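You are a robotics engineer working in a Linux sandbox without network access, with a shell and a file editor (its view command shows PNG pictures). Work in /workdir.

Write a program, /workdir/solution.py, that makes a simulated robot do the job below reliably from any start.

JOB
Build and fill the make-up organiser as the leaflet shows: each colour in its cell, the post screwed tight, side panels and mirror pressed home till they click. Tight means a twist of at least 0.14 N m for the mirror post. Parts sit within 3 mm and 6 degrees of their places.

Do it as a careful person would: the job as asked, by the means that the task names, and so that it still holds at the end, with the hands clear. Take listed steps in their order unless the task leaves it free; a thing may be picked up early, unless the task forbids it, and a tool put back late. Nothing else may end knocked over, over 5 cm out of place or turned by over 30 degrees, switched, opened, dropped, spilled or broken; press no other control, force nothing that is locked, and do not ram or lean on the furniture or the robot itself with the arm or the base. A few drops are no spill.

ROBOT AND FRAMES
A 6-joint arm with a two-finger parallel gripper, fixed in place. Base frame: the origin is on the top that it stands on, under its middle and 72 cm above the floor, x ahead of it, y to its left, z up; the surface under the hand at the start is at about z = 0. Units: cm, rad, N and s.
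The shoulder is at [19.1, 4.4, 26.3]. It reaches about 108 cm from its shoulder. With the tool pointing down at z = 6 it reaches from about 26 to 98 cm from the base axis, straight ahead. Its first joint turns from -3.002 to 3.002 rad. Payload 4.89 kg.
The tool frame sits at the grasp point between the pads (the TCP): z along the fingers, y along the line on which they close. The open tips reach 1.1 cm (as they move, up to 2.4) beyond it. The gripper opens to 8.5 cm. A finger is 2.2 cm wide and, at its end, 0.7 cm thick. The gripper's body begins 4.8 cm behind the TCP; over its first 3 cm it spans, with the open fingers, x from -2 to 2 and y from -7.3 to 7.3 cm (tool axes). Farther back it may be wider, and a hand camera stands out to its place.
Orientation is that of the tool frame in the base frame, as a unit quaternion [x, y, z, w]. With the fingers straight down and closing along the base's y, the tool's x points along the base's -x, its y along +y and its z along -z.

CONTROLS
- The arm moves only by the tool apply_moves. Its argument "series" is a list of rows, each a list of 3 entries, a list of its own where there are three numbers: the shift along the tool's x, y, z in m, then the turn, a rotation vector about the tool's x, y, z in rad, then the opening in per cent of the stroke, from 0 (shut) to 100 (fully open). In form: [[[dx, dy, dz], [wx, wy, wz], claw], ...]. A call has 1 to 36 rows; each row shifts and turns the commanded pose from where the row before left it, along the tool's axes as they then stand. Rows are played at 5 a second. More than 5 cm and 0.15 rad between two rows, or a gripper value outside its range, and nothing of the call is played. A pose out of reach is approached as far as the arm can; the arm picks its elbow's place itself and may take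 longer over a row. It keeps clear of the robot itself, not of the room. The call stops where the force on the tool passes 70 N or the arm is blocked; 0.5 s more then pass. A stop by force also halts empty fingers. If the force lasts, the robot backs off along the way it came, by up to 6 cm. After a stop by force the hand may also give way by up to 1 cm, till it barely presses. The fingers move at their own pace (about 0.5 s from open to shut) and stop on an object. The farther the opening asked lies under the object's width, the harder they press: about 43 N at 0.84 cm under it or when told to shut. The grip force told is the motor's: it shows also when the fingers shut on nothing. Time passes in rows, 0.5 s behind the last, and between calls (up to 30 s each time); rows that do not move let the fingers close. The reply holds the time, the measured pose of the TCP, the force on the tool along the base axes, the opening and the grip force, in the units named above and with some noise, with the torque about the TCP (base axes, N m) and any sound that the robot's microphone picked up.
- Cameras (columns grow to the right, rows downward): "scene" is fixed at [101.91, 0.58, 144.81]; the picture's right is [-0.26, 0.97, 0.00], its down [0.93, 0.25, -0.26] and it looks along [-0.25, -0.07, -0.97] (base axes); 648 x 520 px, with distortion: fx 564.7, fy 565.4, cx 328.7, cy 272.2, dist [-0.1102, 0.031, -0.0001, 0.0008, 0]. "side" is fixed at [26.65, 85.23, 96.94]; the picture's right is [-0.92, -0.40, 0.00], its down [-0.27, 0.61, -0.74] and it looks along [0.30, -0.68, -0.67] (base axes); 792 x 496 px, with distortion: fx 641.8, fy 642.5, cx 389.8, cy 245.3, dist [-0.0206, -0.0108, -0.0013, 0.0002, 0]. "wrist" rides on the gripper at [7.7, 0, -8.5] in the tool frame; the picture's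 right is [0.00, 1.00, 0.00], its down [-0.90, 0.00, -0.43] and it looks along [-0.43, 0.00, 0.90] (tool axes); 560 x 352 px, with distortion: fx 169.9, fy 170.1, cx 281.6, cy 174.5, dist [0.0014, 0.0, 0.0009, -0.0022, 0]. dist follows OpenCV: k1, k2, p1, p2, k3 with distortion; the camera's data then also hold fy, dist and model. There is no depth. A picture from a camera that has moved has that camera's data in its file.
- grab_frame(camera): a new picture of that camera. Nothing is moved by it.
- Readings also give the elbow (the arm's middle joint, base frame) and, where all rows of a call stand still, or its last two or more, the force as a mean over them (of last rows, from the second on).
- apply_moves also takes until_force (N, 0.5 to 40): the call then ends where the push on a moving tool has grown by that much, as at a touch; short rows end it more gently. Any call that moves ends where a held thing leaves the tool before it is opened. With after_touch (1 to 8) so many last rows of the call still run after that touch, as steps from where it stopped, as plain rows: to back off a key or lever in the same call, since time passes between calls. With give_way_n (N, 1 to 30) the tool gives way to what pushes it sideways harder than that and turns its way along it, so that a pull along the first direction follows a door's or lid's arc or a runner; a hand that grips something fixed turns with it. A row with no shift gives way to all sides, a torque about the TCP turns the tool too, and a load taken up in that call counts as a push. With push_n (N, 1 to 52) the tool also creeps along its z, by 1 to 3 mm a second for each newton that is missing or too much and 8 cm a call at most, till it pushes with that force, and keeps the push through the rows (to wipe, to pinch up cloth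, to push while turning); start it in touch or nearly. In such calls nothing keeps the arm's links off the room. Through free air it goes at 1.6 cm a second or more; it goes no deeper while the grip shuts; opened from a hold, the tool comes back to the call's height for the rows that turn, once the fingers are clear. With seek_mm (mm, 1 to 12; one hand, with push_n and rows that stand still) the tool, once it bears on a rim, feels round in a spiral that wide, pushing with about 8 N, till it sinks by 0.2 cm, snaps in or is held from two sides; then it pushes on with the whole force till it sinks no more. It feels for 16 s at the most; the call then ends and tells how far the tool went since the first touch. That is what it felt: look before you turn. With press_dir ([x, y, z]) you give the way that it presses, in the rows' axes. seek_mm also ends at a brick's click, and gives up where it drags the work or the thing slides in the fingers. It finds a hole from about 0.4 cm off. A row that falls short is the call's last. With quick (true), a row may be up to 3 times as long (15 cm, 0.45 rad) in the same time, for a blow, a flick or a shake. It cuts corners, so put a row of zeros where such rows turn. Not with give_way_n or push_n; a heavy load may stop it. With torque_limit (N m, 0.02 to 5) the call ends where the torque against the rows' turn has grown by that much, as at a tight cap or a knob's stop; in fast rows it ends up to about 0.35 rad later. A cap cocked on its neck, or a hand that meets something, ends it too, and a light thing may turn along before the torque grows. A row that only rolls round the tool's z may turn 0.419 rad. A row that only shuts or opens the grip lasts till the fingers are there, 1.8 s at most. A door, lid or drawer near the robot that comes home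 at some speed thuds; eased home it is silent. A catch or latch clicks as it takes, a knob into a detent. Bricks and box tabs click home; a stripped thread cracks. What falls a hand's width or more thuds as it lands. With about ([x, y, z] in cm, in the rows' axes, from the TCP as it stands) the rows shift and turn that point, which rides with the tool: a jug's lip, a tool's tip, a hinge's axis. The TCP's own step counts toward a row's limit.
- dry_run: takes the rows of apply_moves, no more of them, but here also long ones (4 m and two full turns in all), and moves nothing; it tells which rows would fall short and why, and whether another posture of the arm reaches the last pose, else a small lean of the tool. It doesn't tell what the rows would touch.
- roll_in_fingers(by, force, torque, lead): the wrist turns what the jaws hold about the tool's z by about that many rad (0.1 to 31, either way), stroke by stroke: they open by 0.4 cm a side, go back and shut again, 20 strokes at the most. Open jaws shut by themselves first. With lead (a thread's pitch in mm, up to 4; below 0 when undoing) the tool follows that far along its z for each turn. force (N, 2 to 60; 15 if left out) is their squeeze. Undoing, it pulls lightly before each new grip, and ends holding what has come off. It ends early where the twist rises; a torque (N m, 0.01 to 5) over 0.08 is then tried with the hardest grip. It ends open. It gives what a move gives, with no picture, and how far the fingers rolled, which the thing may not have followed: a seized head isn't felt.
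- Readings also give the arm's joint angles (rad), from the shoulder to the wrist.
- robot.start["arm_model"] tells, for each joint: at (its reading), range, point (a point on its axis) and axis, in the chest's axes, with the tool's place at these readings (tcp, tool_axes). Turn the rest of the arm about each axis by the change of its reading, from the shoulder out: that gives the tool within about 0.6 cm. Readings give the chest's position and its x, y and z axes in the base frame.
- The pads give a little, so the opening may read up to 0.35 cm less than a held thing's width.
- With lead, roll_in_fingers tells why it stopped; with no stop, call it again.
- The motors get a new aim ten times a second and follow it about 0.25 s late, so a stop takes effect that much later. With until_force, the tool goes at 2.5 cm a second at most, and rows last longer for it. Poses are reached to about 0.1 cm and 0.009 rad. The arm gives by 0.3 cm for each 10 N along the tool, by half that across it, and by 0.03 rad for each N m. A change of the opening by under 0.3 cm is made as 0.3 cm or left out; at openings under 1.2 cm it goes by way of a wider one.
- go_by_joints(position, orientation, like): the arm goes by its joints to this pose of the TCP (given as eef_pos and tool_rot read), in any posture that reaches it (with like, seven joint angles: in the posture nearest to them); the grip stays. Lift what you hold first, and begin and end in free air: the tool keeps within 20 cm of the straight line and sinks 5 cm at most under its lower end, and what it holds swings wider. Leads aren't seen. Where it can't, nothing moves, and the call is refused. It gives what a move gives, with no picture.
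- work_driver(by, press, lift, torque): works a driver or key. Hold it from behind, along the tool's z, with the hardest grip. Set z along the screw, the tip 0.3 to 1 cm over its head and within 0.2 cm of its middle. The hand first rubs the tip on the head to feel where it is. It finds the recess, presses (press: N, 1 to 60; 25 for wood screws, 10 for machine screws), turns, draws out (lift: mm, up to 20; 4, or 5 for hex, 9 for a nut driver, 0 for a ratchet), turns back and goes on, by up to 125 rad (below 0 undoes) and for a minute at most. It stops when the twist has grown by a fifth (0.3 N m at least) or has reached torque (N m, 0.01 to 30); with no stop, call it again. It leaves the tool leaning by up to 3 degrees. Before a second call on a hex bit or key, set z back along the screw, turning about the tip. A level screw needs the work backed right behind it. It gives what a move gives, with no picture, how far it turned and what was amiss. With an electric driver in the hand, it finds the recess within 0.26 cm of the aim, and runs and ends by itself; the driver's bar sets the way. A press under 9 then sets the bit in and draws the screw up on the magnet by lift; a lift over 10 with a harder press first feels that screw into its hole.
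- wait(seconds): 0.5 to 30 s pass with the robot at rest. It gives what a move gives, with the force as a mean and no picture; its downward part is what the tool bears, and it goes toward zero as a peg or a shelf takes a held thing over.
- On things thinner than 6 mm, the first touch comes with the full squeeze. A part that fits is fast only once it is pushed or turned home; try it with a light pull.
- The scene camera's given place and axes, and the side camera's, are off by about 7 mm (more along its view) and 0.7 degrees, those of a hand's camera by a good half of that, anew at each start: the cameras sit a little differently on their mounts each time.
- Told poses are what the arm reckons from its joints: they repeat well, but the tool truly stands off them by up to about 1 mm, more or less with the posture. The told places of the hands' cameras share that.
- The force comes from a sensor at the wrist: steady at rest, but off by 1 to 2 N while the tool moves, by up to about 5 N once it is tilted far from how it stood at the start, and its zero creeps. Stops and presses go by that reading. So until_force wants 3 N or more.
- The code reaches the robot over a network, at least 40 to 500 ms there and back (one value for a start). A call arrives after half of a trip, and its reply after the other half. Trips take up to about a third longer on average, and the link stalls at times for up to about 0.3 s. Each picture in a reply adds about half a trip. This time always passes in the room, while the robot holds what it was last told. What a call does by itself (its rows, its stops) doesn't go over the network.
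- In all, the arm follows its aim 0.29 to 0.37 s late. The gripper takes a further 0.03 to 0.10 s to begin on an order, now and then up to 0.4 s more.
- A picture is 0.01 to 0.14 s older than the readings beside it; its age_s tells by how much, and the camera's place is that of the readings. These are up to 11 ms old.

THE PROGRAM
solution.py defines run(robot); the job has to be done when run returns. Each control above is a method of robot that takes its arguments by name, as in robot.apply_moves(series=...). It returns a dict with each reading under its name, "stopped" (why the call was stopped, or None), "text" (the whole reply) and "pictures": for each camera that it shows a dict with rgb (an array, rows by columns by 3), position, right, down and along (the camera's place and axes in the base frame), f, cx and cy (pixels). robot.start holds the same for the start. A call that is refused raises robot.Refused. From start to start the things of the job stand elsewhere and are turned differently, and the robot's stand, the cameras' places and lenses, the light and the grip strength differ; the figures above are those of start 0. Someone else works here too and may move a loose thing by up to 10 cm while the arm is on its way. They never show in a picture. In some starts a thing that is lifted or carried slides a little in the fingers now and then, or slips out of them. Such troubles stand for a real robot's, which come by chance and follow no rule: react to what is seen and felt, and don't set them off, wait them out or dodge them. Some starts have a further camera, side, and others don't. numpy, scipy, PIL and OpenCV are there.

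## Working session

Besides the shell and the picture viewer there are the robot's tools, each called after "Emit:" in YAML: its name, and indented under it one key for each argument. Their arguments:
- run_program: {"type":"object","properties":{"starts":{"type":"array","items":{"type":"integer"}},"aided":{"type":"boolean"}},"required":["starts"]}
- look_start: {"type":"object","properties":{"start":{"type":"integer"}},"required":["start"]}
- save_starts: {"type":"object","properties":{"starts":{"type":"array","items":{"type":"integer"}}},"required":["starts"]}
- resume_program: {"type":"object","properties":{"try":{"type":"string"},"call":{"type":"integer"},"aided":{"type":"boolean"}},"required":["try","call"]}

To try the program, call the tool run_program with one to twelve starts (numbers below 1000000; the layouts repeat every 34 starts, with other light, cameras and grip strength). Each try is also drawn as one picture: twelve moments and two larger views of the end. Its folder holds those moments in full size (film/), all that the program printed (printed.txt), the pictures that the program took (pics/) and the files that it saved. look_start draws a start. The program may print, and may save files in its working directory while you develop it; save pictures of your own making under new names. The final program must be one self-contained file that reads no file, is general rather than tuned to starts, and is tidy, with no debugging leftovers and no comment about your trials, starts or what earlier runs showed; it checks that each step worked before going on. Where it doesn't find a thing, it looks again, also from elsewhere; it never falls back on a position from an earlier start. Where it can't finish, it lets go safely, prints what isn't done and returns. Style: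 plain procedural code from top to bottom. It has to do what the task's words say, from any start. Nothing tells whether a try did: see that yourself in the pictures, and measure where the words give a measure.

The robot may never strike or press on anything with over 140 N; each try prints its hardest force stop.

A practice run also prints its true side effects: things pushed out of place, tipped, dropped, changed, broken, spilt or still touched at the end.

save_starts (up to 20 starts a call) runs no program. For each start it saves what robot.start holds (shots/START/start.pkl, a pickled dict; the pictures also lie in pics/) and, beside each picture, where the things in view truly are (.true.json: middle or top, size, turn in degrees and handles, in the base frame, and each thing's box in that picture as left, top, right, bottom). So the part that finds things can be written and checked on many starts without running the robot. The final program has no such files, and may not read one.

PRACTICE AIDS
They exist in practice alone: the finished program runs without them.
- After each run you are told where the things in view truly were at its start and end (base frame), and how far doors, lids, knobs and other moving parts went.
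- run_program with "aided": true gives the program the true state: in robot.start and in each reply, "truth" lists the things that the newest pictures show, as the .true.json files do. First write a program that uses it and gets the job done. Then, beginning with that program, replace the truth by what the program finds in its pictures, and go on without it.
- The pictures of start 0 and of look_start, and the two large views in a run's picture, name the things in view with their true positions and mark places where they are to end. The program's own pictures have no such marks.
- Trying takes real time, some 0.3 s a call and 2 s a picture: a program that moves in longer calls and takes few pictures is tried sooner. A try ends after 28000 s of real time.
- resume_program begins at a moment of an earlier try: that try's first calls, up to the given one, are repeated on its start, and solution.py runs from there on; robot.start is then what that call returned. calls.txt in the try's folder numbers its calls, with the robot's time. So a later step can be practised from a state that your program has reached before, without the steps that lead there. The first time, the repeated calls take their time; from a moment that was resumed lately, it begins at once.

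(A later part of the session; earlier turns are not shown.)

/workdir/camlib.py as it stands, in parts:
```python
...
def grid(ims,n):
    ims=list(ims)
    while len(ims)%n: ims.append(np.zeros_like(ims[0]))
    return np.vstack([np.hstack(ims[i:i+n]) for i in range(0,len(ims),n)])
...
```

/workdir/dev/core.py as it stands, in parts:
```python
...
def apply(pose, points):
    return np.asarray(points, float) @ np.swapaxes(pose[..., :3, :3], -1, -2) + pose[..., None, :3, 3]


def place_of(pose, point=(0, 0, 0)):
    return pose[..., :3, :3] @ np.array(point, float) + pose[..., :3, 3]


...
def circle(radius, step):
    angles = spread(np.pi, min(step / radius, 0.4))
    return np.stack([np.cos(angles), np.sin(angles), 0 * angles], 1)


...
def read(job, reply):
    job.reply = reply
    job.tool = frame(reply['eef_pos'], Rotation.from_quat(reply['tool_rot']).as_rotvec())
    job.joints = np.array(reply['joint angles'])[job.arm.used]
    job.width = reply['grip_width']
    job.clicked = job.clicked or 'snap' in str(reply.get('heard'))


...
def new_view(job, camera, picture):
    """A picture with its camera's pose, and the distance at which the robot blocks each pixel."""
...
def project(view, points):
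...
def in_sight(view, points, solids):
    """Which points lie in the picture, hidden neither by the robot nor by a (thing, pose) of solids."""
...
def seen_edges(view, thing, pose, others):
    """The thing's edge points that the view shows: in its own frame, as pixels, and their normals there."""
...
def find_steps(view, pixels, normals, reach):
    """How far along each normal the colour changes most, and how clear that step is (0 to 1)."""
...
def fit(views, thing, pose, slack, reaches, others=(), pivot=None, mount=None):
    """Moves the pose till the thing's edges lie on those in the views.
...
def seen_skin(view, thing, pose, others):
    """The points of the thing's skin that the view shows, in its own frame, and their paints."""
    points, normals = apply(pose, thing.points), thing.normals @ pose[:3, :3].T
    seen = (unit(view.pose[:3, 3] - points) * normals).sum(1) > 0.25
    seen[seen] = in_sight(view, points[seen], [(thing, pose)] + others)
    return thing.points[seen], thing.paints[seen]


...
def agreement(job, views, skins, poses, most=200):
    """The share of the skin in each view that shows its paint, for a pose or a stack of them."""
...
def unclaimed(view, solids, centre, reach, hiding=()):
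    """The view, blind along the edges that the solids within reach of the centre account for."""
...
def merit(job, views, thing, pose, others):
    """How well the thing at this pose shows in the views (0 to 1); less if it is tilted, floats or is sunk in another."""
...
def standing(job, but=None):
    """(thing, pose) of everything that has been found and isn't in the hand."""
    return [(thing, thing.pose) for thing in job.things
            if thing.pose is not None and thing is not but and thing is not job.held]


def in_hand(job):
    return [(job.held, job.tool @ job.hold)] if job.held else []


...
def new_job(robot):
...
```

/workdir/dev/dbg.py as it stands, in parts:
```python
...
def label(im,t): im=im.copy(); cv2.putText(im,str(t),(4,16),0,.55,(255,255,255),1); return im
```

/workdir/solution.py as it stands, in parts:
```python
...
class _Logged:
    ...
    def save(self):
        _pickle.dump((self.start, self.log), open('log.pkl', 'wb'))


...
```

```bash
cd /workdir; cat runs/013_start9/trace.txt | cut -c1-150
```

```text
   1     0  find base 0.68  [ 0. -0.  0.]  0s
  12    25  find base 0.64 [0. 0.] [-0.  0. -0.]  0s
  12    25  find base 0.35 [1.34 0.  ] [ 0.  0. -0.]  2s
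  22    41  find left board 0.39  [-30.06  -1.93   0.  ]  1s
  22    41  find long divider 0.61  [-29.74   8.53   0.86]  1s
  22    41  find left short divider 0.50  [-38.5    1.28   0.86]  5s
  22    41  find right short divider 0.36  [-21.47   0.83   0.87]  6s
  22    41  find red bottle 0.56  [-30.35 -12.42   0.86]  3s
  22    41  find pink bottle 0.32  [-33.08   0.99   1.2 ]  5s
  22    41  find orange bottle 0.67  [-22.45 -13.55   0.86]  3s
  22    41  find blue bottle 0.58  [-26.95   1.     0.86]  3s
  22    41  find teal bottle 0.57  [-40.64 -12.04   0.85]  3s
  22    41  find yellow bottle 0.52  [-24.49  -7.66   0.86]  6s
  22    41  find right board 0.29  [30.61 -2.98 -0.01]  1s
  22    41  find left side panel 0.49  [21.56 -2.41  0.86]  6s
  22    41  find right side panel 0.44  [26.57 -2.43  0.86]  6s
  22    41  find mirror post 0.63  [22.09  7.57  0.86]  1s
  22    41  find mirror 0.49  [35.58  7.54  0.86]  11s
  22    41  find top panel 0.58  [ 24.5  -13.31   1.66]  5s
  22    41  find drawer 0.50  [ 39.81 -12.82   0.84]  11s
  22    41  find brush cup 0.80  [39.57  0.11  0.85]  3s
  22    41  find ring dish 0.65  [32.29 -2.41  0.85]  3s
  22    41  plan 0.19 final 0 0 [0.  0.  1.4] 0s
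  27    77  find long divider 0.59 [0.1  0.01] [-29.81   8.6    0.86]  1s
  27    77  plan 0.15 final 0 0 [0.  0.  1.4] 0s
  29    84  feel 6 short -0.00 miss [ 0.08 -0.06 -0.  ] F [0.6 0.9 0. ] 
  30    85  took True 0.4 29.6
  33    91  base True [ 0.05 -0.01 -0.  ]
  36    93  base True [-0.01  0.01  0.  ]
  40   100  feel 8 short 2.06 miss [-0.    0.02  0.27] F [-1.3  3.1  4.6] 
  43   106  feel 8 short 0.13 miss [ 0.09 -0.02  0.13] F [-0.4  0.   6. ] 
  50   113  base True [ 0.02 -0.01 -0.01]
  50   113  find long divider 0.44 [0.05 0.  ] [-8.11 -1.84  1.4 ]  1s
  50   113 == long divider done
  50   113  plan 0.18 final 0 0 [1.9 0.  1.4] 0s
  54   121  find left short divider 0.35 [0.04 0.01] [-38.55   1.3    0.86]  4s
  54   121  plan 0.14 final 0 0 [1.9 0.  1.4] 0s
  56   131  feel 6 short 0.10 miss [-0.02 -0.09  0.1 ] F [0.2 0.1 0.2] 
  57   132  took True 0.4 29.2
  60   138  base True [ 0.03 -0.04  0.01]
  63   141  base True [-0.03  0.02 -0.  ]
  65   148  feel 8 short 0.09 miss [-0.01 -0.06  0.09] F [ 0.1 -0.4  0.6] 
  73   155  base True [ 0.01 -0.01  0.  ]
  73   155  find left short divider 0.25 [0.32 0.26] [-9.3 -1.9  1.5] up 0.97 1s
  73   155 !! check it does not sit in its place
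  78   164  base True [-0.01  0.02 -0.  ]
  78   164  find left short divider 0.30 [0.43 0.27] [-10.1   -1.81   1.39]  7s
  78   164 == left short divider done
  78   164  plan 0.18 final 0 0 [1.9 0.  1.4] 0s
  82   176  base True [-0.03 -0.05  0.01]
  82   176  find right short divider 0.30 [0.09 0.01] [-21.52   1.     0.89]  6s
  82   176  plan 0.14 final 0 0 [1.9 0.  1.4] 0s
  84   189  feel 6 short 0.07 miss [0.02 0.04 0.07] F [-0.1 -0.9  0. ] 
  85   190  took True 0.4 29.3
  88   194  base True [ 0.    0.05 -0.01]
  91   196  base True [0.   0.01 0.  ]
  94   204  feel 8 short 0.11 miss [-0.01 -0.02  0.11] F [-0.4  0.3  1.6] 
 101   210  base True [ 0.01 -0.01  0.  ]
 101   210  find right short divider 0.45 [0.13 0.  ] [-6.25 -2.01  1.4 ]  1s
 101   210 == right short divider done
 101   210  plan 0.01 final 0 0 [0.  0.  3.4] 0s
 106   218  base True [0.04 0.04 0.01]
 106   218  find left side panel 0.49 [0.02 0.  ] [21.48 -2.49  0.83]  5s
 106   218  plan 0.00 final 0 0 [0.  0.  3.4] 0s
 108   230  feel 6 short 0.13 miss [0.04 0.01 0.13] F [0.3 0.7 0. ] 
 109   231  took True 0.61 32.1
 112   235  base True [-0.04 -0.03 -0.02]
 115   238  base True [-0.01  0.    0.  ]
 119   245  feel 8 short 0.24 miss [0.02 0.02 0.29] F [-0.1 -0.3  7.4] 
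 122   248  pressed True [0.7, 2.6, 7.2, 12.1, 17.5, 5.6]
 125   252 == left side panel done
 125   252  plan 0.00 final 0 0 [0.  0.  3.4] 0s
 129   256  find right side panel 0.35 [0.07 0.  ] [26.54 -2.36  0.83]  5s
 129   256  plan 0.00 final 0 0 [0.  0.  3.4] 0s
 131   268  feel 6 short 0.14 miss [-0.03  0.05  0.14] F [-0.1  0.1 -1. ] snap
 132   269  took True 0.61 31.4
 135   273  base True [ 0.02 -0.    0.01]
 138   276  base True [ 0.01  0.02 -0.  ]
 140   281  feel 8 short 0.21 miss [0.02 0.01 0.21] F [-0.4 -0.6  4. ] 
 142   283  pressed True [0.4, 0.4, 4.4, 8.6, 0.9]
 145   287 == right side panel done
 145   287  plan 0.13 final 1 0 [0.   0.   0.15] 0s
 150   293  find top panel 0.59 [0.1  0.03] [ 24.44 -13.28   1.56]  1s
 150   293  plan 0.14 final 1 0 [0.   0.   0.15] 0s
 152   300  feel 6 short 0.06 miss [-0.05 -0.02  0.06] F [ 0.1 -0.5  0.4] snap
 153   302  took True 5.8 32.6
 156   306  base True [-0.04  0.05 -0.02]
 159   309  base True [ 0.   -0.01  0.  ]
 161   314  feel 8 short 0.21 miss [0.01 0.02 0.21] F [-0.7 -0.4  3.2] 
 168   321  base True [ 0.02  0.01 -0.  ]
 168   321  find top panel 0.60 [0.11 0.01] [ 3.4  -2.53  5.31]  1s
 168   321 == top panel done
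 168   321  plan 0.06 final 0 0 [ 0.  -1.7  1.3] 0s
 172   328  find drawer 0.32 [0.13 0.  ] [ 39.75 -12.72   0.77]  5s
 172   328  plan 0.07 final 0 0 [ 0.  -1.7  1.3] 0s
 174   339  feel 6 short 0.11 miss [-0.07 -0.03  0.11] F [-0.1 -0.2 -0.4] 
 175   341  took True 5.65 32.9
 178   348  base True [ 0.05 -0.1   0.01]
 182   352  base True [-0.02  0.05  0.01]
 185   356  feel 3.5 short 4.19 miss [ 0.08  0.07 -0.01] F [1.9 3.4 0.5] 
 186   358 !! insert it does not go in
 189   365  feel 4 short 0.97 miss [ 0.05 -0.01  0.13] F [-0.1 -0.4  1.8] 
 197   378  base True [-0.02  0.04 -0.  ]
 197   378  find drawer 0.36 [0.22 0.09] [  0.15 -11.41   0.16]  8s
 197   378  plan 0.17 final 5 0 [ 0.  -1.7  1.3] 0s
 201   391  base True [ 0.03 -0.06 -0.02]
 201   391  find drawer 0.08  [  0.14 -11.35   0.16]  6s
 201   391 !! take it does not show where it was
 206   406  base True [-0.03  0.06  0.01]
 206   406  find drawer 0.29 [9.38 1.81] [ 10.34 -15.33   2.09] up -0.31 7s
 210   419  find drawer 0.42 [0.17 1.9 ] [  8.55 -15.29  -0.05]  5s
 210   419  plan 0.04 final 0 0 [ 0.  -1.7  1.3] 0s
 214   427  base True [0.01 0.07 0.  ]
 214   427  find drawer 0.43 [0.04 0.  ] [  8.5  -15.35  -0.04]  6s
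 214   427  plan 0.04 final 0 0 [ 0.  -1.7  1.3] 0s
 216   438  feel 6 short 0.13 miss [ 0.07 -0.02  0.13] F [ 0.   0.6 -0.5] 
 217   440  took True 5.65 32.8
 221   444  base True [-0.04 -0.01 -0.01]
 224   447  base True [0.01 0.   0.01]
 226   454  feel 3.5 short -0.06 miss [-0.05 -0.04 -0.05] F [ 0.   1.1 -0.3] 
 231   462  feel 5 short -0.03 miss [-0.08  0.01 -0.03] F [0.3 0.9 0.4] 
 233   468  feel 4 short 0.23 miss [0.07 0.09 0.  ] F [ 0.6  2.  -0.6] 
 240   475  base True [-0.03  0.07  0.04]
 240   475  find drawer 0.50 [0.16 0.03] [ 3.21 -2.63  1.4 ]  7s
 240   475 == drawer done
 240   475  plan 0.00 final 0 0 [0.  0.  4.9] 0s
 244   488  find red bottle 0.56 [0.08 0.  ] [-30.44 -12.38   0.85]  1s
 244   488  plan 0.00 final 0 0 [0.  0.  4.9] 0s
 246   495  feel 6 short 0.01 miss [-0.02  0.01  0.01] F [ 0.3 -0.5 -0.2] 
 247   496  took True 1.51 33.0
 250   501  base True [-0.05 -0.08 -0.02]
 253   504  base True [0.05 0.02 0.  ]
 255   511  feel 8 short 0.15 miss [-0.03  0.05  0.15] F [ 0.9 -0.4 -0.2] 
 263   518  base True [-0.03  0.02  0.  ]
 263   518  find red bottle 0.61 [0.13 0.  ] [-11.77   0.01   1.4 ]  1s
 263   518 == red bottle done
 263   518  plan 0.01 final 2 0 [0.  0.  4.9] 0s
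 268   525  find pink bottle 0.48 [0.36 0.04] [-33.07   1.2    0.84]  5s
 268   525  plan 0.00 final 0 0 [0.  0.  4.9] 0s
 270   536  feel 6 short 0.12 miss [-0.    0.05  0.12] F [ 0.4 -0.5  0.8] 
 271   538  took True 1.51 32.4
 274   543  base True [ 0.   -0.01 -0.  ]
 277   546  base True [-0.01  0.01  0.01]
 280   554  feel 8 short 0.06 miss [0.07 0.05 0.06] F [-0.1  0.4  0. ] 
 287   561  base True [ 0.02 -0.   -0.  ]
 287   561  find pink bottle 0.63 [0.13 0.  ] [-8.18 -0.1   1.4 ]  1s
 287   561 == pink bottle done
 287   561  plan 0.00 final 0 0 [0.  0.  4.9] 0s
 291   567  find orange bottle 0.67 [0.14 0.  ] [-22.54 -13.49   0.83]  1s
 291   567  plan 0.00 final 0 0 [0.  0.  4.9] 0s
 293   573  feel 6 short 0.21 miss [-0.   -0.    0.21] F [ 0.5 -1.1 -0.1] 
 294   574  took True 1.51 33.1
 298   581  base True [0.01 0.02 0.  ]
 301   584  base True [-0.02 -0.01 -0.  ]
 303   591  feel 8 short 0.14 miss [-0.01 -0.03  0.14] F [-0.8 -0.3  0.1] 
 311   599  base True [ 0.03  0.01 -0.  ]
 311   599  find orange bottle 0.66 [0.1 0. ] [-4.37  0.07  1.4 ]  2s
 311   599 == orange bottle done
 311   599  plan 0.00 final 0 0 [0.  0.  4.9] 0s
 315   605  find blue bottle 0.69 [0.14 0.  ] [-27.04   1.04   0.84]  1s
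 315   605  plan 0.00 final 0 0 [0.  0.  4.9] 0s
 317   611  feel 6 short -0.03 miss [ 0.04 -0.04 -0.03] F [-0.2 -0.5  0.7] 
 318   612  took True 1.51 33.3
 321   617  base True [ 0.   -0.04 -0.01]
 324   621  base True [-0.01  0.   -0.01]
 326   627  feel 8 short 0.10 miss [ 0.01 -0.06  0.1 ] F [ 1.   0.  -0.4] 
 333   634  base True [0.01 0.02 0.02]
 333   634  find blue bottle 0.68 [0.1 0. ] [-12.    -3.76   1.4 ]  2s
 333   634 == blue bottle done
 333   634  plan 0.17 final 15 15 [-0.28  0.    4.94] 0s
 337   644  find teal bottle 0.71 [0.03 0.  ] [-40.67 -12.05   0.83]  1s
 337   644  plan 0.14 final 15 15 [-0.28  0.    4.94] 0s
 339   650  feel 6 short 0.09 miss [ 0.04 -0.01  0.1 ] F [-0.1 -0.4  0.5] 
 340   651  took True 1.51 32.7
 343   658  base True [ 0.03 -0.08 -0.  ]
 347   662  base True [0.01 0.03 0.01]
 349   669  feel 8 short 0.14 miss [ 0.15 -0.02  0.14] F [-0.4  0.3  4.3] 
 356   676  base True [ 0.   -0.02 -0.  ]
 356   676  find teal bottle 0.78 [0.25 0.  ] [-8.32 -3.92  1.4 ]  2s
 356   676 == teal bottle done
 356   676  plan 0.00 final 0 0 [0.  0.  4.9] 0s
 360   682  find yellow bottle 0.61 [0.05 0.  ] [-24.59  -7.59   0.87]  1s
 360   682  plan 0.00 final 0 0 [0.  0.  4.9] 0s
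 362   689  feel 6 short 0.05 miss [0.13 0.   0.05] F [ 0.4  0.  -0.3] 
 363   690  took True 1.51 32.8
 366   695  base True [-0.02  0.   -0.  ]
 369   699  base True [ 0.02  0.01 -0.  ]
 372   706  feel 8 short 0.12 miss [-0.04 -0.03  0.12] F [-0.5  0.3  0.2] 
 379   713  base True [-0.02 -0.01  0.01]
 379   713  find yellow bottle 0.65 [0.05 0.  ] [-4.25 -3.8   1.4 ]  2s
 379   713 == yellow bottle done
 379   713  plan 0.01 final 0 0 [0.  0.  4.6] 0s
 384   722  find brush cup 0.82 [0.09 0.  ] [39.53 -0.04  0.84]  1s
 384   722  plan 0.01 final 0 0 [0.  0.  4.6] 0s
 386   728  feel 6 short 0.07 miss [0.04 0.03 0.07] F [-0.8 -0.2 -0.2] 
 387   730  took True 4.77 32.6
 390   735  base True [ 0.01  0.09 -0.01]
 394   738  base True [ 0.    0.02 -0.01]
 396   743  feel 8 short 0.12 miss [ 0.06 -0.05  0.12] F [-1.6  0.3  5.2] 
 403   750  base True [ 0.02 -0.03  0.02]
 403   750  find brush cup 0.72 [0.04 0.  ] [11.46 -2.58  1.4 ]  1s
 403   750 == brush cup done
 403   750  plan 0.10 final 0 0 [0.  0.  0.8] 0s
 407   756  find ring dish 0.53 [0.12 0.  ] [32.21 -2.58  0.84]  3s
 407   756  plan 0.10 final 0 0 [0.  0.  0.8] 0s
 409   765  feel 6 short 0.07 miss [-0.02 -0.04  0.07] F [-0.5  0.5 -0.1] 
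 410   766  took True 3.99 32.7
 413   772  base True [-0.03 -0.05 -0.  ]
 416   774  base True [-0.    0.04 -0.  ]
 418   779  feel 8 short 0.12 miss [ 0.01 -0.    0.12] F [-0.6  0.1  3.6] 
 425   786  base True [ 0.02 -0.05 -0.  ]
 425   786  find ring dish 0.67 [0.11 0.  ] [ 3.4  -2.53  6.11]  1s
 425   786 == ring dish done
 425   786  plan 0.00 final 0 0 [0.  0.  7.7] 0s
 429   792  base True [-0.02  0.06 -0.  ]
 429   792  find mirror post 0.51 [0.05 0.  ] [22.05  7.35  0.87]  5s
 429   792  plan 0.00 final 0 0 [0.  0.  7.7] 0s
 431   802  feel 6 short 0.13 miss [ 0.08 -0.04  0.13] F [ 0.6  0.3 -0.1] 
 432   803  took True 2.56 32.8
 435   808  base True [-0.02 -0.07  0.  ]
 438   811  base True [ 0.02 -0.01 -0.  ]
 441   817  feel 8 short 0.52 miss [0.02 0.   0.15] F [-3.9 -2.4  3.3] 
 443   924  screwed [-8.24  4.57  1.39] the twist at the wrist rose to the torque asked for
 445   927 == mirror post done
 445   927  plan 0.14 final 15 15 [0.26 0.   8.23] 0s
 449   932  find mirror 0.50 [0.08 0.  ] [35.53  7.41  0.85]  6s
 449   932  plan 0.14 final 15 15 [0.26 0.   8.23] 0s
 451   944  feel 6 short 0.15 miss [0.04 0.03 0.15] F [-0.1  0.6  0.3] 
 452   945  took True 1.2 32.8
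 455   950  base True [-0.    0.1  -0.01]
 458   953  base True [-0.02 -0.   -0.  ]
 460   958  feel 8 short 0.24 miss [0.06 0.01 0.24] F [-1.2  1.3  5.1] 
 465   963  pressed True [4.5, 11.0, 15.6, 22.6, 25.6, 1.0]
 468   967 == mirror done
 472   975  base True [-0.01 -0.01  0.  ]
```

View /workdir/runs/013_start9/film.png

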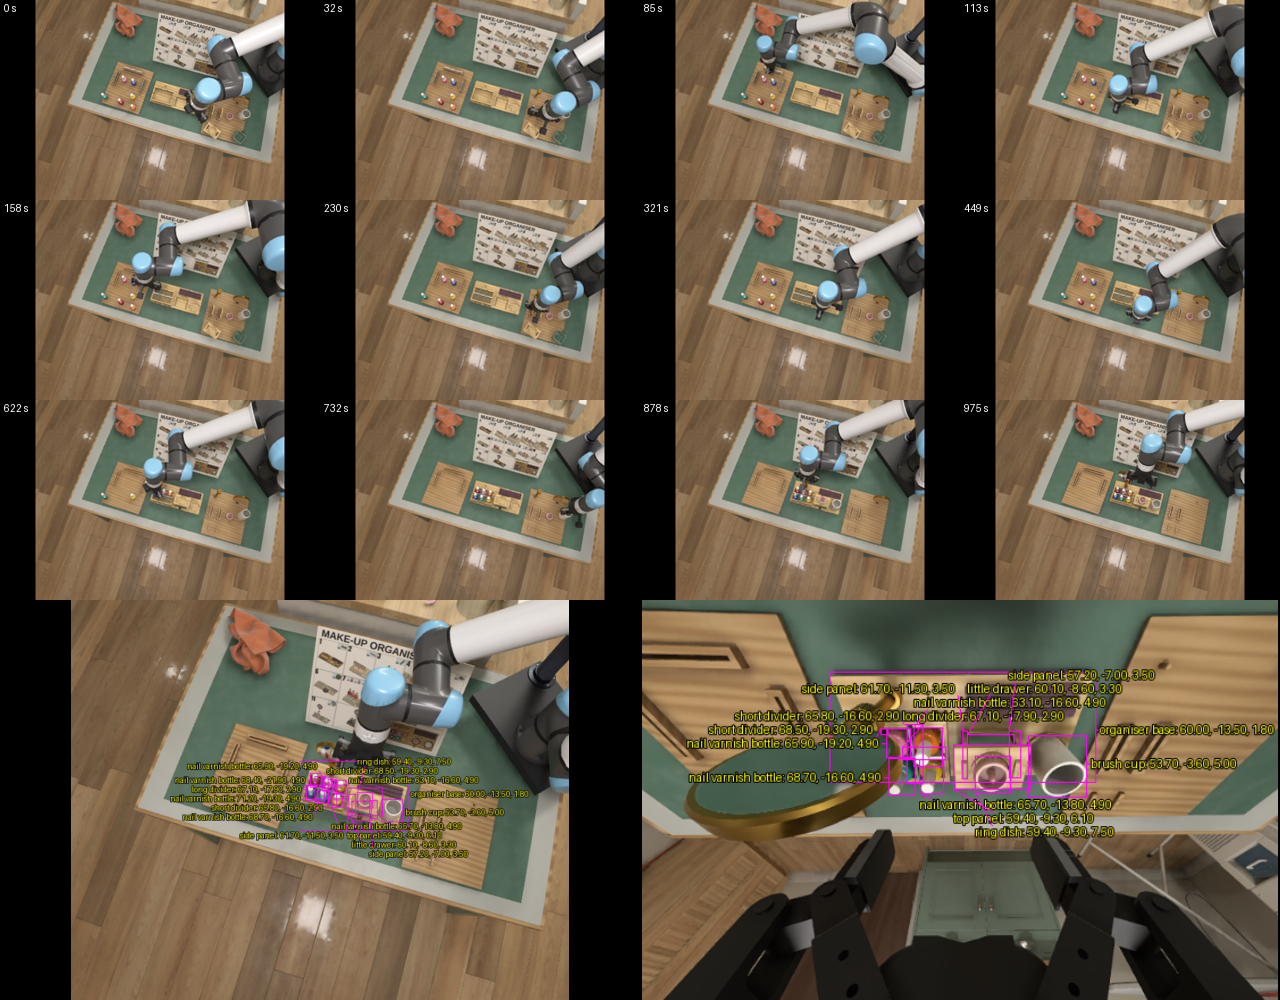

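```bash
cd /workdir; ls -la --time-style=full-iso runs/013_start9 runs/013_start34 | grep -v '^total' | awk '{print $7,$5,$9}' | cut -c1-8,19-; cat dev/ev.py; grep -v -E ' base True| plan 0\.[0-2]| took True' runs/013_start34/trace.txt | cut -c1-130
```

```text
  
18:12:15 4096 .
17:32:32 4096 ..
00:00:00 10654 calls.txt
18:12:15 4096 film
00:00:00 1359909 film.png
18:11:42 74734964 log.pkl
18:11:42 12288 pics
18:11:42 142 printed.txt
17:32:32 84033 solution.py
18:11:42 182641 states.pkl
18:11:42 12335 trace.txt
  
  
18:08:51 4096 .
17:32:32 4096 ..
00:00:00 11063 calls.txt
18:08:51 4096 film
00:00:00 1360788 film.png
18:08:17 78345217 log.pkl
18:08:17 12288 pics
18:08:17 166 printed.txt
17:32:32 84033 solution.py
18:08:17 187970 states.pkl
18:08:17 12647 trace.txt
from dbg import *
import core
class Run:
    def __init__(s,run,n):
        d=glob.glob('/workdir/runs/%03d_start%d'%(run,n))[0]; s.n=n
        s.start,s.log=pickle.load(open(d+'/log.pkl','rb')); s.states=pickle.load(open(d+'/states.pkl','rb'))
        s.job=new_job(Record(start=s.start)); s.T={t.name:t for t in s.job.things}
    def at(s,call,name=None,count=2):
        st=[x for x in s.states if x[0]<=call and (name is None or x[1]==name or x[0]<call)][-1]
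        job=s.job
        for k,p in st[2].items(): s.T[k].pose=p
        job.balances,job.mounts=dict(st[3]),st[4]; job.held=None
        idx=[i for i in range(call) if s.log[i][0]=='grab_frame'][-count:]; V=[]
        for i in idx:
            read(job,[r for _,_,r in s.log[:i] if 'eef_pos' in r][-1] if i else s.start); c=s.log[i][1]['camera']; V.append(new_view(job,c,s.log[i][2]['pictures'][c]))
        job.aim=job.tool
        return job,V
def explain(job,V,p,q,s=3,size=400):
    o=standing(job,p); ims=[]
    for v in V:
        b=unclaimed(v,o,place_of(q,p.middle),p.radius,[(p,q)])
        pts,px,nm=seen_edges(v,p,q,o); im=cv2.resize(np.clip(v.soft*1.15,0,255).astype(np.uint8),None,fx=s,fy=s,interpolation=cv2.INTER_CUBIC)
        if len(px):
            off,w=find_steps(v,px,nm,2); free=in_sight(b,apply(q,pts),[])
            for a,f,o_,w_ in zip((px+.5)*s-.5,free,off,w): cv2.circle(im,tuple(np.round(a).astype(int)),1,(0,80,255) if not f else (0,255,0) if abs(o_)<.75 and w_>.5 else (255,255,0) if abs(o_)<.75 and w_>.1 else (255,0,0),-1)
        c=np.clip((project(v,place_of(q,p.middle))*s).astype(int)-size//2,0,[im.shape[1]-size,im.shape[0]-size]); im=im[c[1]:c[1]+size,c[0]:c[0]+size]
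        ims.append(label(im,'sh %.2f ag %.2f m %.2f'%(fit([b],p,q,np.full(6,1e-4),[0],o)[1],agreement(job,[v],p,q,o)[0],merit(job,V,p,q,o))))
    return ims
if __name__=='__main__':
    R=Run(*map(int,sys.argv[1].split(':'))); ims=[]
    for a in sys.argv[2:]:
        call,name=a.split(':'); name=[k for k in R.T if k.replace(' ','').startswith(name)][0]
        job,V=R.at(int(call),name); ims+=explain(job,V,R.T[name],R.T[name].pose)
    save('/tmp/a.png',grid(ims,4))
   1     0  find base 0.37  [0. 0. 0.]  1s
  12    28  find base 0.33 [0.05 0.  ] [ 0. -0.  0.]  1s
  12    28  find base 0.22 [1.32 0.  ] [-0. -0.  0.]  2s
  22    47  find left board 0.35  [-30.04  -3.72  -0.02]  1s
  22    47  find long divider 0.57  [-30.38   8.52   1.09] up 0.92 3s
  22    47  find left short divider 0.38  [-21.63   0.04   0.85]  6s
  22    47  find right short divider 0.34  [-38.67  -0.39   3.83] up -1.00 5s
  22    47  find red bottle 0.65  [-29.8  -13.66   0.84]  3s
  22    47  find pink bottle 0.44  [-33.14  -0.17   0.84]  5s
  22    47  find orange bottle 0.64  [-25.14 -16.37   0.85]  3s
  22    47  find blue bottle 0.74  [-23.81  -8.89   0.85]  3s
  22    47  find teal bottle 0.46  [-44.05 -11.37   1.48] up -0.00 5s
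  22    47  find yellow bottle 0.66  [-18.78 -15.55   0.85]  3s
  22    47  find right board 0.34  [30.46 -0.77  0.02]  1s
  22    47  find left side panel 0.56  [21.43 -1.34  0.88]  7s
  22    47  find right side panel 0.45  [26.42 -1.06  0.88]  7s
  22    47  find mirror post 0.61  [21.36  8.73  0.86]  1s
  22    47  find mirror 0.55  [34.86  9.47  0.87]  1s
  22    47  find top panel 0.57  [ 22.33 -11.46   1.72] up 0.97 4s
  22    47  find drawer 0.43  [ 40.76 -15.05   0.73] up 0.98 10s
  22    47  find brush cup 0.72  [39.82 -1.77  0.88]  3s
  22    47  find ring dish 0.63  [32.13 -0.71  0.88]  3s
  22    47 !! plan there is no way to take it
  26    85  find long divider 0.18 [1.03 0.4 ] [-30.23   6.92   0.84]  5s
  30    97  find long divider 0.38 [0.12 0.  ] [-30.35   6.91   0.84]  4s
  34   108  find long divider 0.22 [0.11 0.  ] [-30.24   6.91   0.84]  4s
  36   120  feel 6 short 0.12 miss [ 0.06 -0.01  0.12] F [-0.2 -0.1 -0.7] 
  47   138  feel 8 short 1.98 miss [0.02 0.04 0.21] F [-1.7  1.9  3.2] 
  50   145  feel 8 short 0.16 miss [ 0.04 -0.01  0.16] F [0.3 0.  6. ] 
  57   154  find long divider 0.49 [0.03 0.  ] [-8.09 -1.87  1.4 ]  1s
  57   154 == long divider done
  61   163  find left short divider 0.31 [0.22 0.01] [-21.67  -0.26   0.86]  6s
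  63   176  feel 6 short 0.07 miss [-0.    0.    0.07] F [-0.9  0.1 -0.2] 
  72   192  feel 8 short 0.15 miss [-0.03 -0.03  0.15] F [ 0.6 -0.4 -0.3] 
  79   200  find left short divider 0.33 [0.02 0.  ] [-9.98 -1.92  1.4 ]  1s
  79   200 == left short divider done
  79   200 !! plan there is no way to take it
  84   212  find right short divider 0.51 [0.39 3.14] [-38.69  -0.78   0.88]  5s
  89   225  find right short divider 0.60 [0.04 0.  ] [-38.64  -0.78   0.88]  1s
  91   234  feel 6 short 0.06 miss [ 0.03 -0.08  0.06] F [ 0.6 -0.1 -0.1] 
 100   253  feel 8 short 0.19 miss [ 0.03 -0.06  0.19] F [0.2 0.2 0.2] 
 108   263  find right short divider 0.57 [0.11 0.02] [-6.29 -1.86  1.45]  1s
 108   263 == right short divider done
 112   271  find left side panel 0.47 [0.02 0.02] [21.38 -1.28  0.82]  6s
 114   283  feel 6 short 0.10 miss [-0.01 -0.05  0.1 ] F [ 0.3 -0.3  0.5] 
 124   300  feel 8 short 0.24 miss [0.06 0.01 0.14] F [-0.2  0.3  5.3] 
 128   305  pressed True [-0.3, 4.1, 9.4, 14.4, 19.6, 2.1]
 131   310 == left side panel done
 135   316  find right side panel 0.54 [0.04 0.  ] [26.44 -1.08  0.81]  5s
 137   329  feel 6 short 0.07 miss [-0.01 -0.04  0.07] F [-0.7 -0.4 -0.4] snap
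 146   344  feel 8 short 0.18 miss [ 0.01 -0.01  0.18] F [0.  0.7 3.7] 
 149   348  pressed True [-0.8, 2.9, 9.2, 13.6, 0.4]
 152   353 == right side panel done
 152   353  plan 0.42 final 14 0 [0.   0.   0.15] 0s
 156   359  find top panel 0.51 [0.04 0.01] [ 22.34 -11.45   1.65] up 0.97 3s
 156   359  plan 0.40 final 13 0 [0.   0.   0.15] 0s
 158   369  feel 6 short 0.19 miss [0.03 0.02 0.19] F [ 0.7  0.  -0.5] snap
 168   389  feel 8 short 0.15 miss [0.05 0.   0.15] F [-1.6 -0.6  3.9] 
 175   397  find top panel 0.66 [0.07 0.01] [ 3.35 -2.57  5.37]  1s
 175   397 == top panel done
 179   405  find drawer 0.29 [0.1  0.01] [ 40.71 -15.06   0.68] up 0.99 5s
 182   423  feel 6 short -0.02 miss [-0.04  0.05 -0.02] F [ 0.3 -0.1  0.3] 
 192   445  feel 3.5 short 3.05 miss [0.02 0.08 0.02] F [1.7 3.9 0.8] 
 195   453  feel 3.5 short -0.05 miss [-0.05 -0.02 -0.08] F [ 2.1 -0.4  1.2] 
 200   463  feel 5 short 0.02 miss [-0.12 -0.04  0.02] F [-0.7  0.   1.5] 
 201   468  feel 4 short 0.11 miss [-0.08  0.08  0.  ] F [1.7 1.6 0.1] 
 208   477  find drawer 0.27 [0.08 0.  ] [ 3.46 -2.55  1.4 ]  7s
 208   477 == drawer done
 212   491  find red bottle 0.61 [0.26 0.  ] [-29.77 -13.97   0.88]  1s
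 214   499  feel 6 short 0.09 miss [-0.09 -0.    0.09] F [ 0.  -0.1  0.1] 
 223   517  feel 8 short 0.13 miss [-0.09  0.01  0.13] F [-0.5 -0.2  0. ] 
 231   526  find red bottle 0.64 [0.15 0.  ] [-11.78   0.08   1.4 ]  1s
 231   526 == red bottle done
 235   534  find pink bottle 0.50 [0.3 0. ] [-33.13  -0.52   0.86]  4s
 237   545  feel 6 short 0.07 miss [0.05 0.03 0.07] F [ 0.   1.5 -0.4] 
 246   564  feel 8 short 0.15 miss [0.07 0.03 0.15] F [ 0.2 -0.4  0.8] 
 254   574  find pink bottle 0.54 [0.14 0.  ] [-8.02 -0.12  1.4 ]  1s
 254   574 == pink bottle done
 258   580  find orange bottle 0.63 [0.21 0.  ] [-25.17 -16.63   0.83]  1s
 260   588  feel 6 short 0.09 miss [0.07 0.01 0.09] F [1.4 0.4 0.2] 
 269   608  feel 8 short 0.16 miss [0.09 0.01 0.16] F [-0.1  0.1  0.8] 
 277   617  find orange bottle 0.75 [0.15 0.  ] [-4.31 -0.14  1.4 ]  1s
 277   617 == orange bottle done
 281   625  find blue bottle 0.71 [0.28 0.  ] [-23.8   -9.28   0.84]  1s
 283   632  feel 6 short 0.07 miss [0.03 0.06 0.07] F [0.7 0.7 1.2] 
 292   651  feel 8 short 0.15 miss [0.05 0.1  0.15] F [-0.2  0.2 -0.5] 
 300   661  find blue bottle 0.75 [0.18 0.  ] [-11.77  -3.92   1.4 ]  2s
 300   661 == blue bottle done
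 300   661  plan 0.90 STAGE 30 30 [0.61 0.   2.25] 1s
 304   670  find teal bottle 0.50 [0.14 0.02] [-44.19 -11.41   1.47] up -0.00 4s
 304   670  plan 0.89 STAGE 30 30 [0.61 0.   2.25] 1s
 306   683  feel 6 short 0.02 miss [0.01 0.02 0.03] F [-1.9 -0.9 -1.2] 
 311   698  feel 4 short 0.85 miss [-0.05  0.11  0.17] F [ 0.2 -1.3  2.3] 
 314   702 == teal bottle on
 314   702  plan 1.77 final 30 60 [0.52 0.   4.6 ] 0s
 318   709  find teal bottle 0.54 [0.11 0.01] [ -5.17 -12.49   1.48] up 0.00 4s
 318   709  plan 1.72 final 30 60 [0.52 0.   4.6 ] 0s
 320   720  feel 6 short 0.00 miss [-0.09  0.01  0.04] F [-0.2  0.2 -0.1] 
 329   741  feel 8 short 0.34 miss [-0.01  0.06  0.34] F [-1.   0.2  6.1] 
 336   749  find teal bottle 0.37 [0.27 0.  ] [-7.84 -3.87  1.4 ]  2s
 336   749 == teal bottle done
 341   759  find yellow bottle 0.65 [0.24 0.  ] [-18.82 -15.8    0.86]  1s
 343   767  feel 6 short 0.08 miss [0.09 0.04 0.08] F [-0.4  0.3  0. ] 
 353   787  feel 8 short 0.11 miss [0.   0.07 0.11] F [-1.5  0.7  2.5] 
 360   795  find yellow bottle 0.68 [0.14 0.  ] [-4.16 -3.82  1.4 ]  2s
 360   795 == yellow bottle done
 365   806  find brush cup 0.68 [0.09 0.  ] [39.77 -1.96  0.87]  1s
 367   813  feel 6 short 0.05 miss [0.04 0.06 0.05] F [ 0.3 -0.1 -0.2] 
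 376   830  feel 8 short 0.11 miss [0.11 0.01 0.11] F [-1.3 -1.3  2.7] 
 383   838  find brush cup 0.67 [0.12 0.  ] [11.41 -2.67  1.4 ]  1s
 383   838 == brush cup done
 387   846  find ring dish 0.65 [0.03 0.  ] [32.11 -0.82  0.87]  1s
 389   853  feel 6 short 0.04 miss [0.06 0.04 0.04] F [-1.1  0.4  0.1] 
 398   870  feel 8 short 0.14 miss [0.06 0.   0.14] F [-0.8  0.1  4.9] 
 405   878  find ring dish 0.61 [0.05 0.  ] [ 3.36 -2.62  6.17]  1s
 405   878 == ring dish done
 409   885  find mirror post 0.54 [0.05 0.  ] [21.4   8.71  0.87]  6s
 411   897  feel 6 short 0.02 miss [0.07 0.01 0.02] F [ 0.  -0.3 -0.4] 
 421   914  feel 8 short 0.53 miss [ 0.04 -0.03  0.15] F [-2.8 -3.8  3.4] 
 423  1033  screwed [-8.08  4.44  1.44] the twist at the wrist rose to the torque asked for
 425  1037 == mirror post done
 429  1043  find mirror 0.54 [0.15 0.  ] [34.84  9.19  0.88]  6s
 431  1056  feel 6 short 0.03 miss [0.04 0.04 0.03] F [-0.8  1.  -0.4] 
 440  1072  feel 8 short 0.22 miss [0.06 0.   0.22] F [0.6 0.8 4.2] 
 446  1080  pressed True [8.6, 12.9, 20.0, 24.8, 29.5, -1.4]
 449  1085 == mirror done
```

```bash
cd /workdir; for d in runs/012_*; do echo $d $(stat -c %y $d/solution.py | cut -c12-19) $(stat -c %y $d/log.pkl | cut -c12-19) $(tail -1 $d/calls.txt | cut -c1-40); done; nproc; df -h /workdir | tail -1
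cd dev; cat > ev.py <<'E'
from dbg import *
import core
class Run:
    def __init__(s,run,n):
        d=glob.glob('/workdir/runs/%03d_start%d'%(run,n))[0]; s.n=n
        s.start,s.log=pickle.load(open(d+'/log.pkl','rb')); s.states=pickle.load(open(d+'/states.pkl','rb'))
        s.job=new_job(Record(start=s.start)); s.T={t.name:t for t in s.job.things}
    def view(s,call):
        job=s.job; r=[r for _,_,r in s.log[:call] if 'eef_pos' in r]; read(job,r[-1] if r else s.start); job.aim=job.tool
        c=s.log[call-1][1]['camera']; return new_view(job,c,s.log[call-1][2]['pictures'][c])
    def load(s,k):
        call,(fn,names,args,calls),poses,bal,mounts,held,hold,done,layout=s.states[k]; job=s.job
        for n,p in poses.items(): s.T[n].pose=p
        job.balances,job.mounts,job.held,job.hold,job.layout=dict(bal),mounts,held and s.T[held],hold,layout
        for p in job.parts: p.done=p.name in done
        V=[s.view(c) for c in calls]
        r=[r for _,_,r in s.log[:call] if 'eef_pos' in r]; read(job,r[-1] if r else s.start); job.aim=job.tool
        return job,V,(s.T[names[0]] if names else None),args
    def index(s,call,fn,name=''):
        return [k for k,x in enumerate(s.states) if x[0]==call and x[1][0]==fn and (not name or x[1][1][0].replace(' ','').startswith(name))][0]
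    def after(s,k,name): return s.states[min(k+1,len(s.states)-1)][2][name]
def explain(job,V,p,q,s=3,size=400):
    o=standing(job,p)+in_hand(job); ims=[]
    for v in V:
        b=unclaimed(v,o,place_of(q,p.middle),p.radius,[(p,q)])
        pts,px,nm=seen_edges(v,p,q,o); im=cv2.resize(np.clip(v.soft*1.15,0,255).astype(np.uint8),None,fx=s,fy=s,interpolation=cv2.INTER_CUBIC)
        if len(px):
            off,w=find_steps(v,px,nm,2); free=in_sight(b,apply(q,pts),[])
            for a,f,o_,w_ in zip((px+.5)*s-.5,free,off,w): cv2.circle(im,tuple(np.round(a).astype(int)),1,(0,80,255) if not f else (0,255,0) if abs(o_)<.75 and w_>.5 else (255,255,0) if abs(o_)<.75 and w_>.1 else (255,0,0),-1)
        c=np.clip((project(v,place_of(q,p.middle))*s).astype(int)-size//2,0,[im.shape[1]-size,im.shape[0]-size]); im=im[c[1]:c[1]+size,c[0]:c[0]+size]
        ims.append(label(im,'sh %.2f ag %.2f m %.2f'%(fit([b],p,q,np.full(6,1e-4),[0],o)[1],agreement(job,[v],[seen_skin(v,p,q,o)],q),merit(job,V,p,q,o))))
    return ims
if __name__=='__main__':
    ims=[]
    for a in sys.argv[1:]:
        if a[0]=='r': R=Run(*map(int,a[1:].split(':'))); continue
        call,name=a.split(':'); k=R.index(int(call),'find',name); job,V,p,args=R.load(k); ims+=explain(job,V,p,R.after(k,p.name))
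    save('/tmp/a.png',grid(ims,4))
E
python ev.py r13:34 26:long 34:long 179:drawer 208:drawer r13:9 73:leftshort 82:rightshort
```

```text
runs/012_start34 16:40:39 16:48:05 86 176.0 s grab_frame
runs/012_start35 16:41:15 16:50:21 109 202.9 s grab_frame
runs/012_start41 16:41:55 16:50:39 90 207.8 s grab_frame
runs/012_start46 16:40:40 16:49:43 90 191.0 s apply_moves
runs/012_start50 16:41:16 16:50:15 98 186.5 s grab_frame
runs/012_start56 16:40:40 16:47:14 80 145.2 s grab_frame
runs/012_start60 16:41:51 16:49:29 91 151.8 s grab_frame
runs/012_start61 16:41:16 16:49:24 90 159.8 s grab_frame
runs/012_start66 16:40:40 16:49:12 94 189.1 s grab_frame
runs/012_start67 16:41:16 16:50:28 98 195.4 s grab_frame
2
/dev/vda        252G  3.8G   78G   5% /
```

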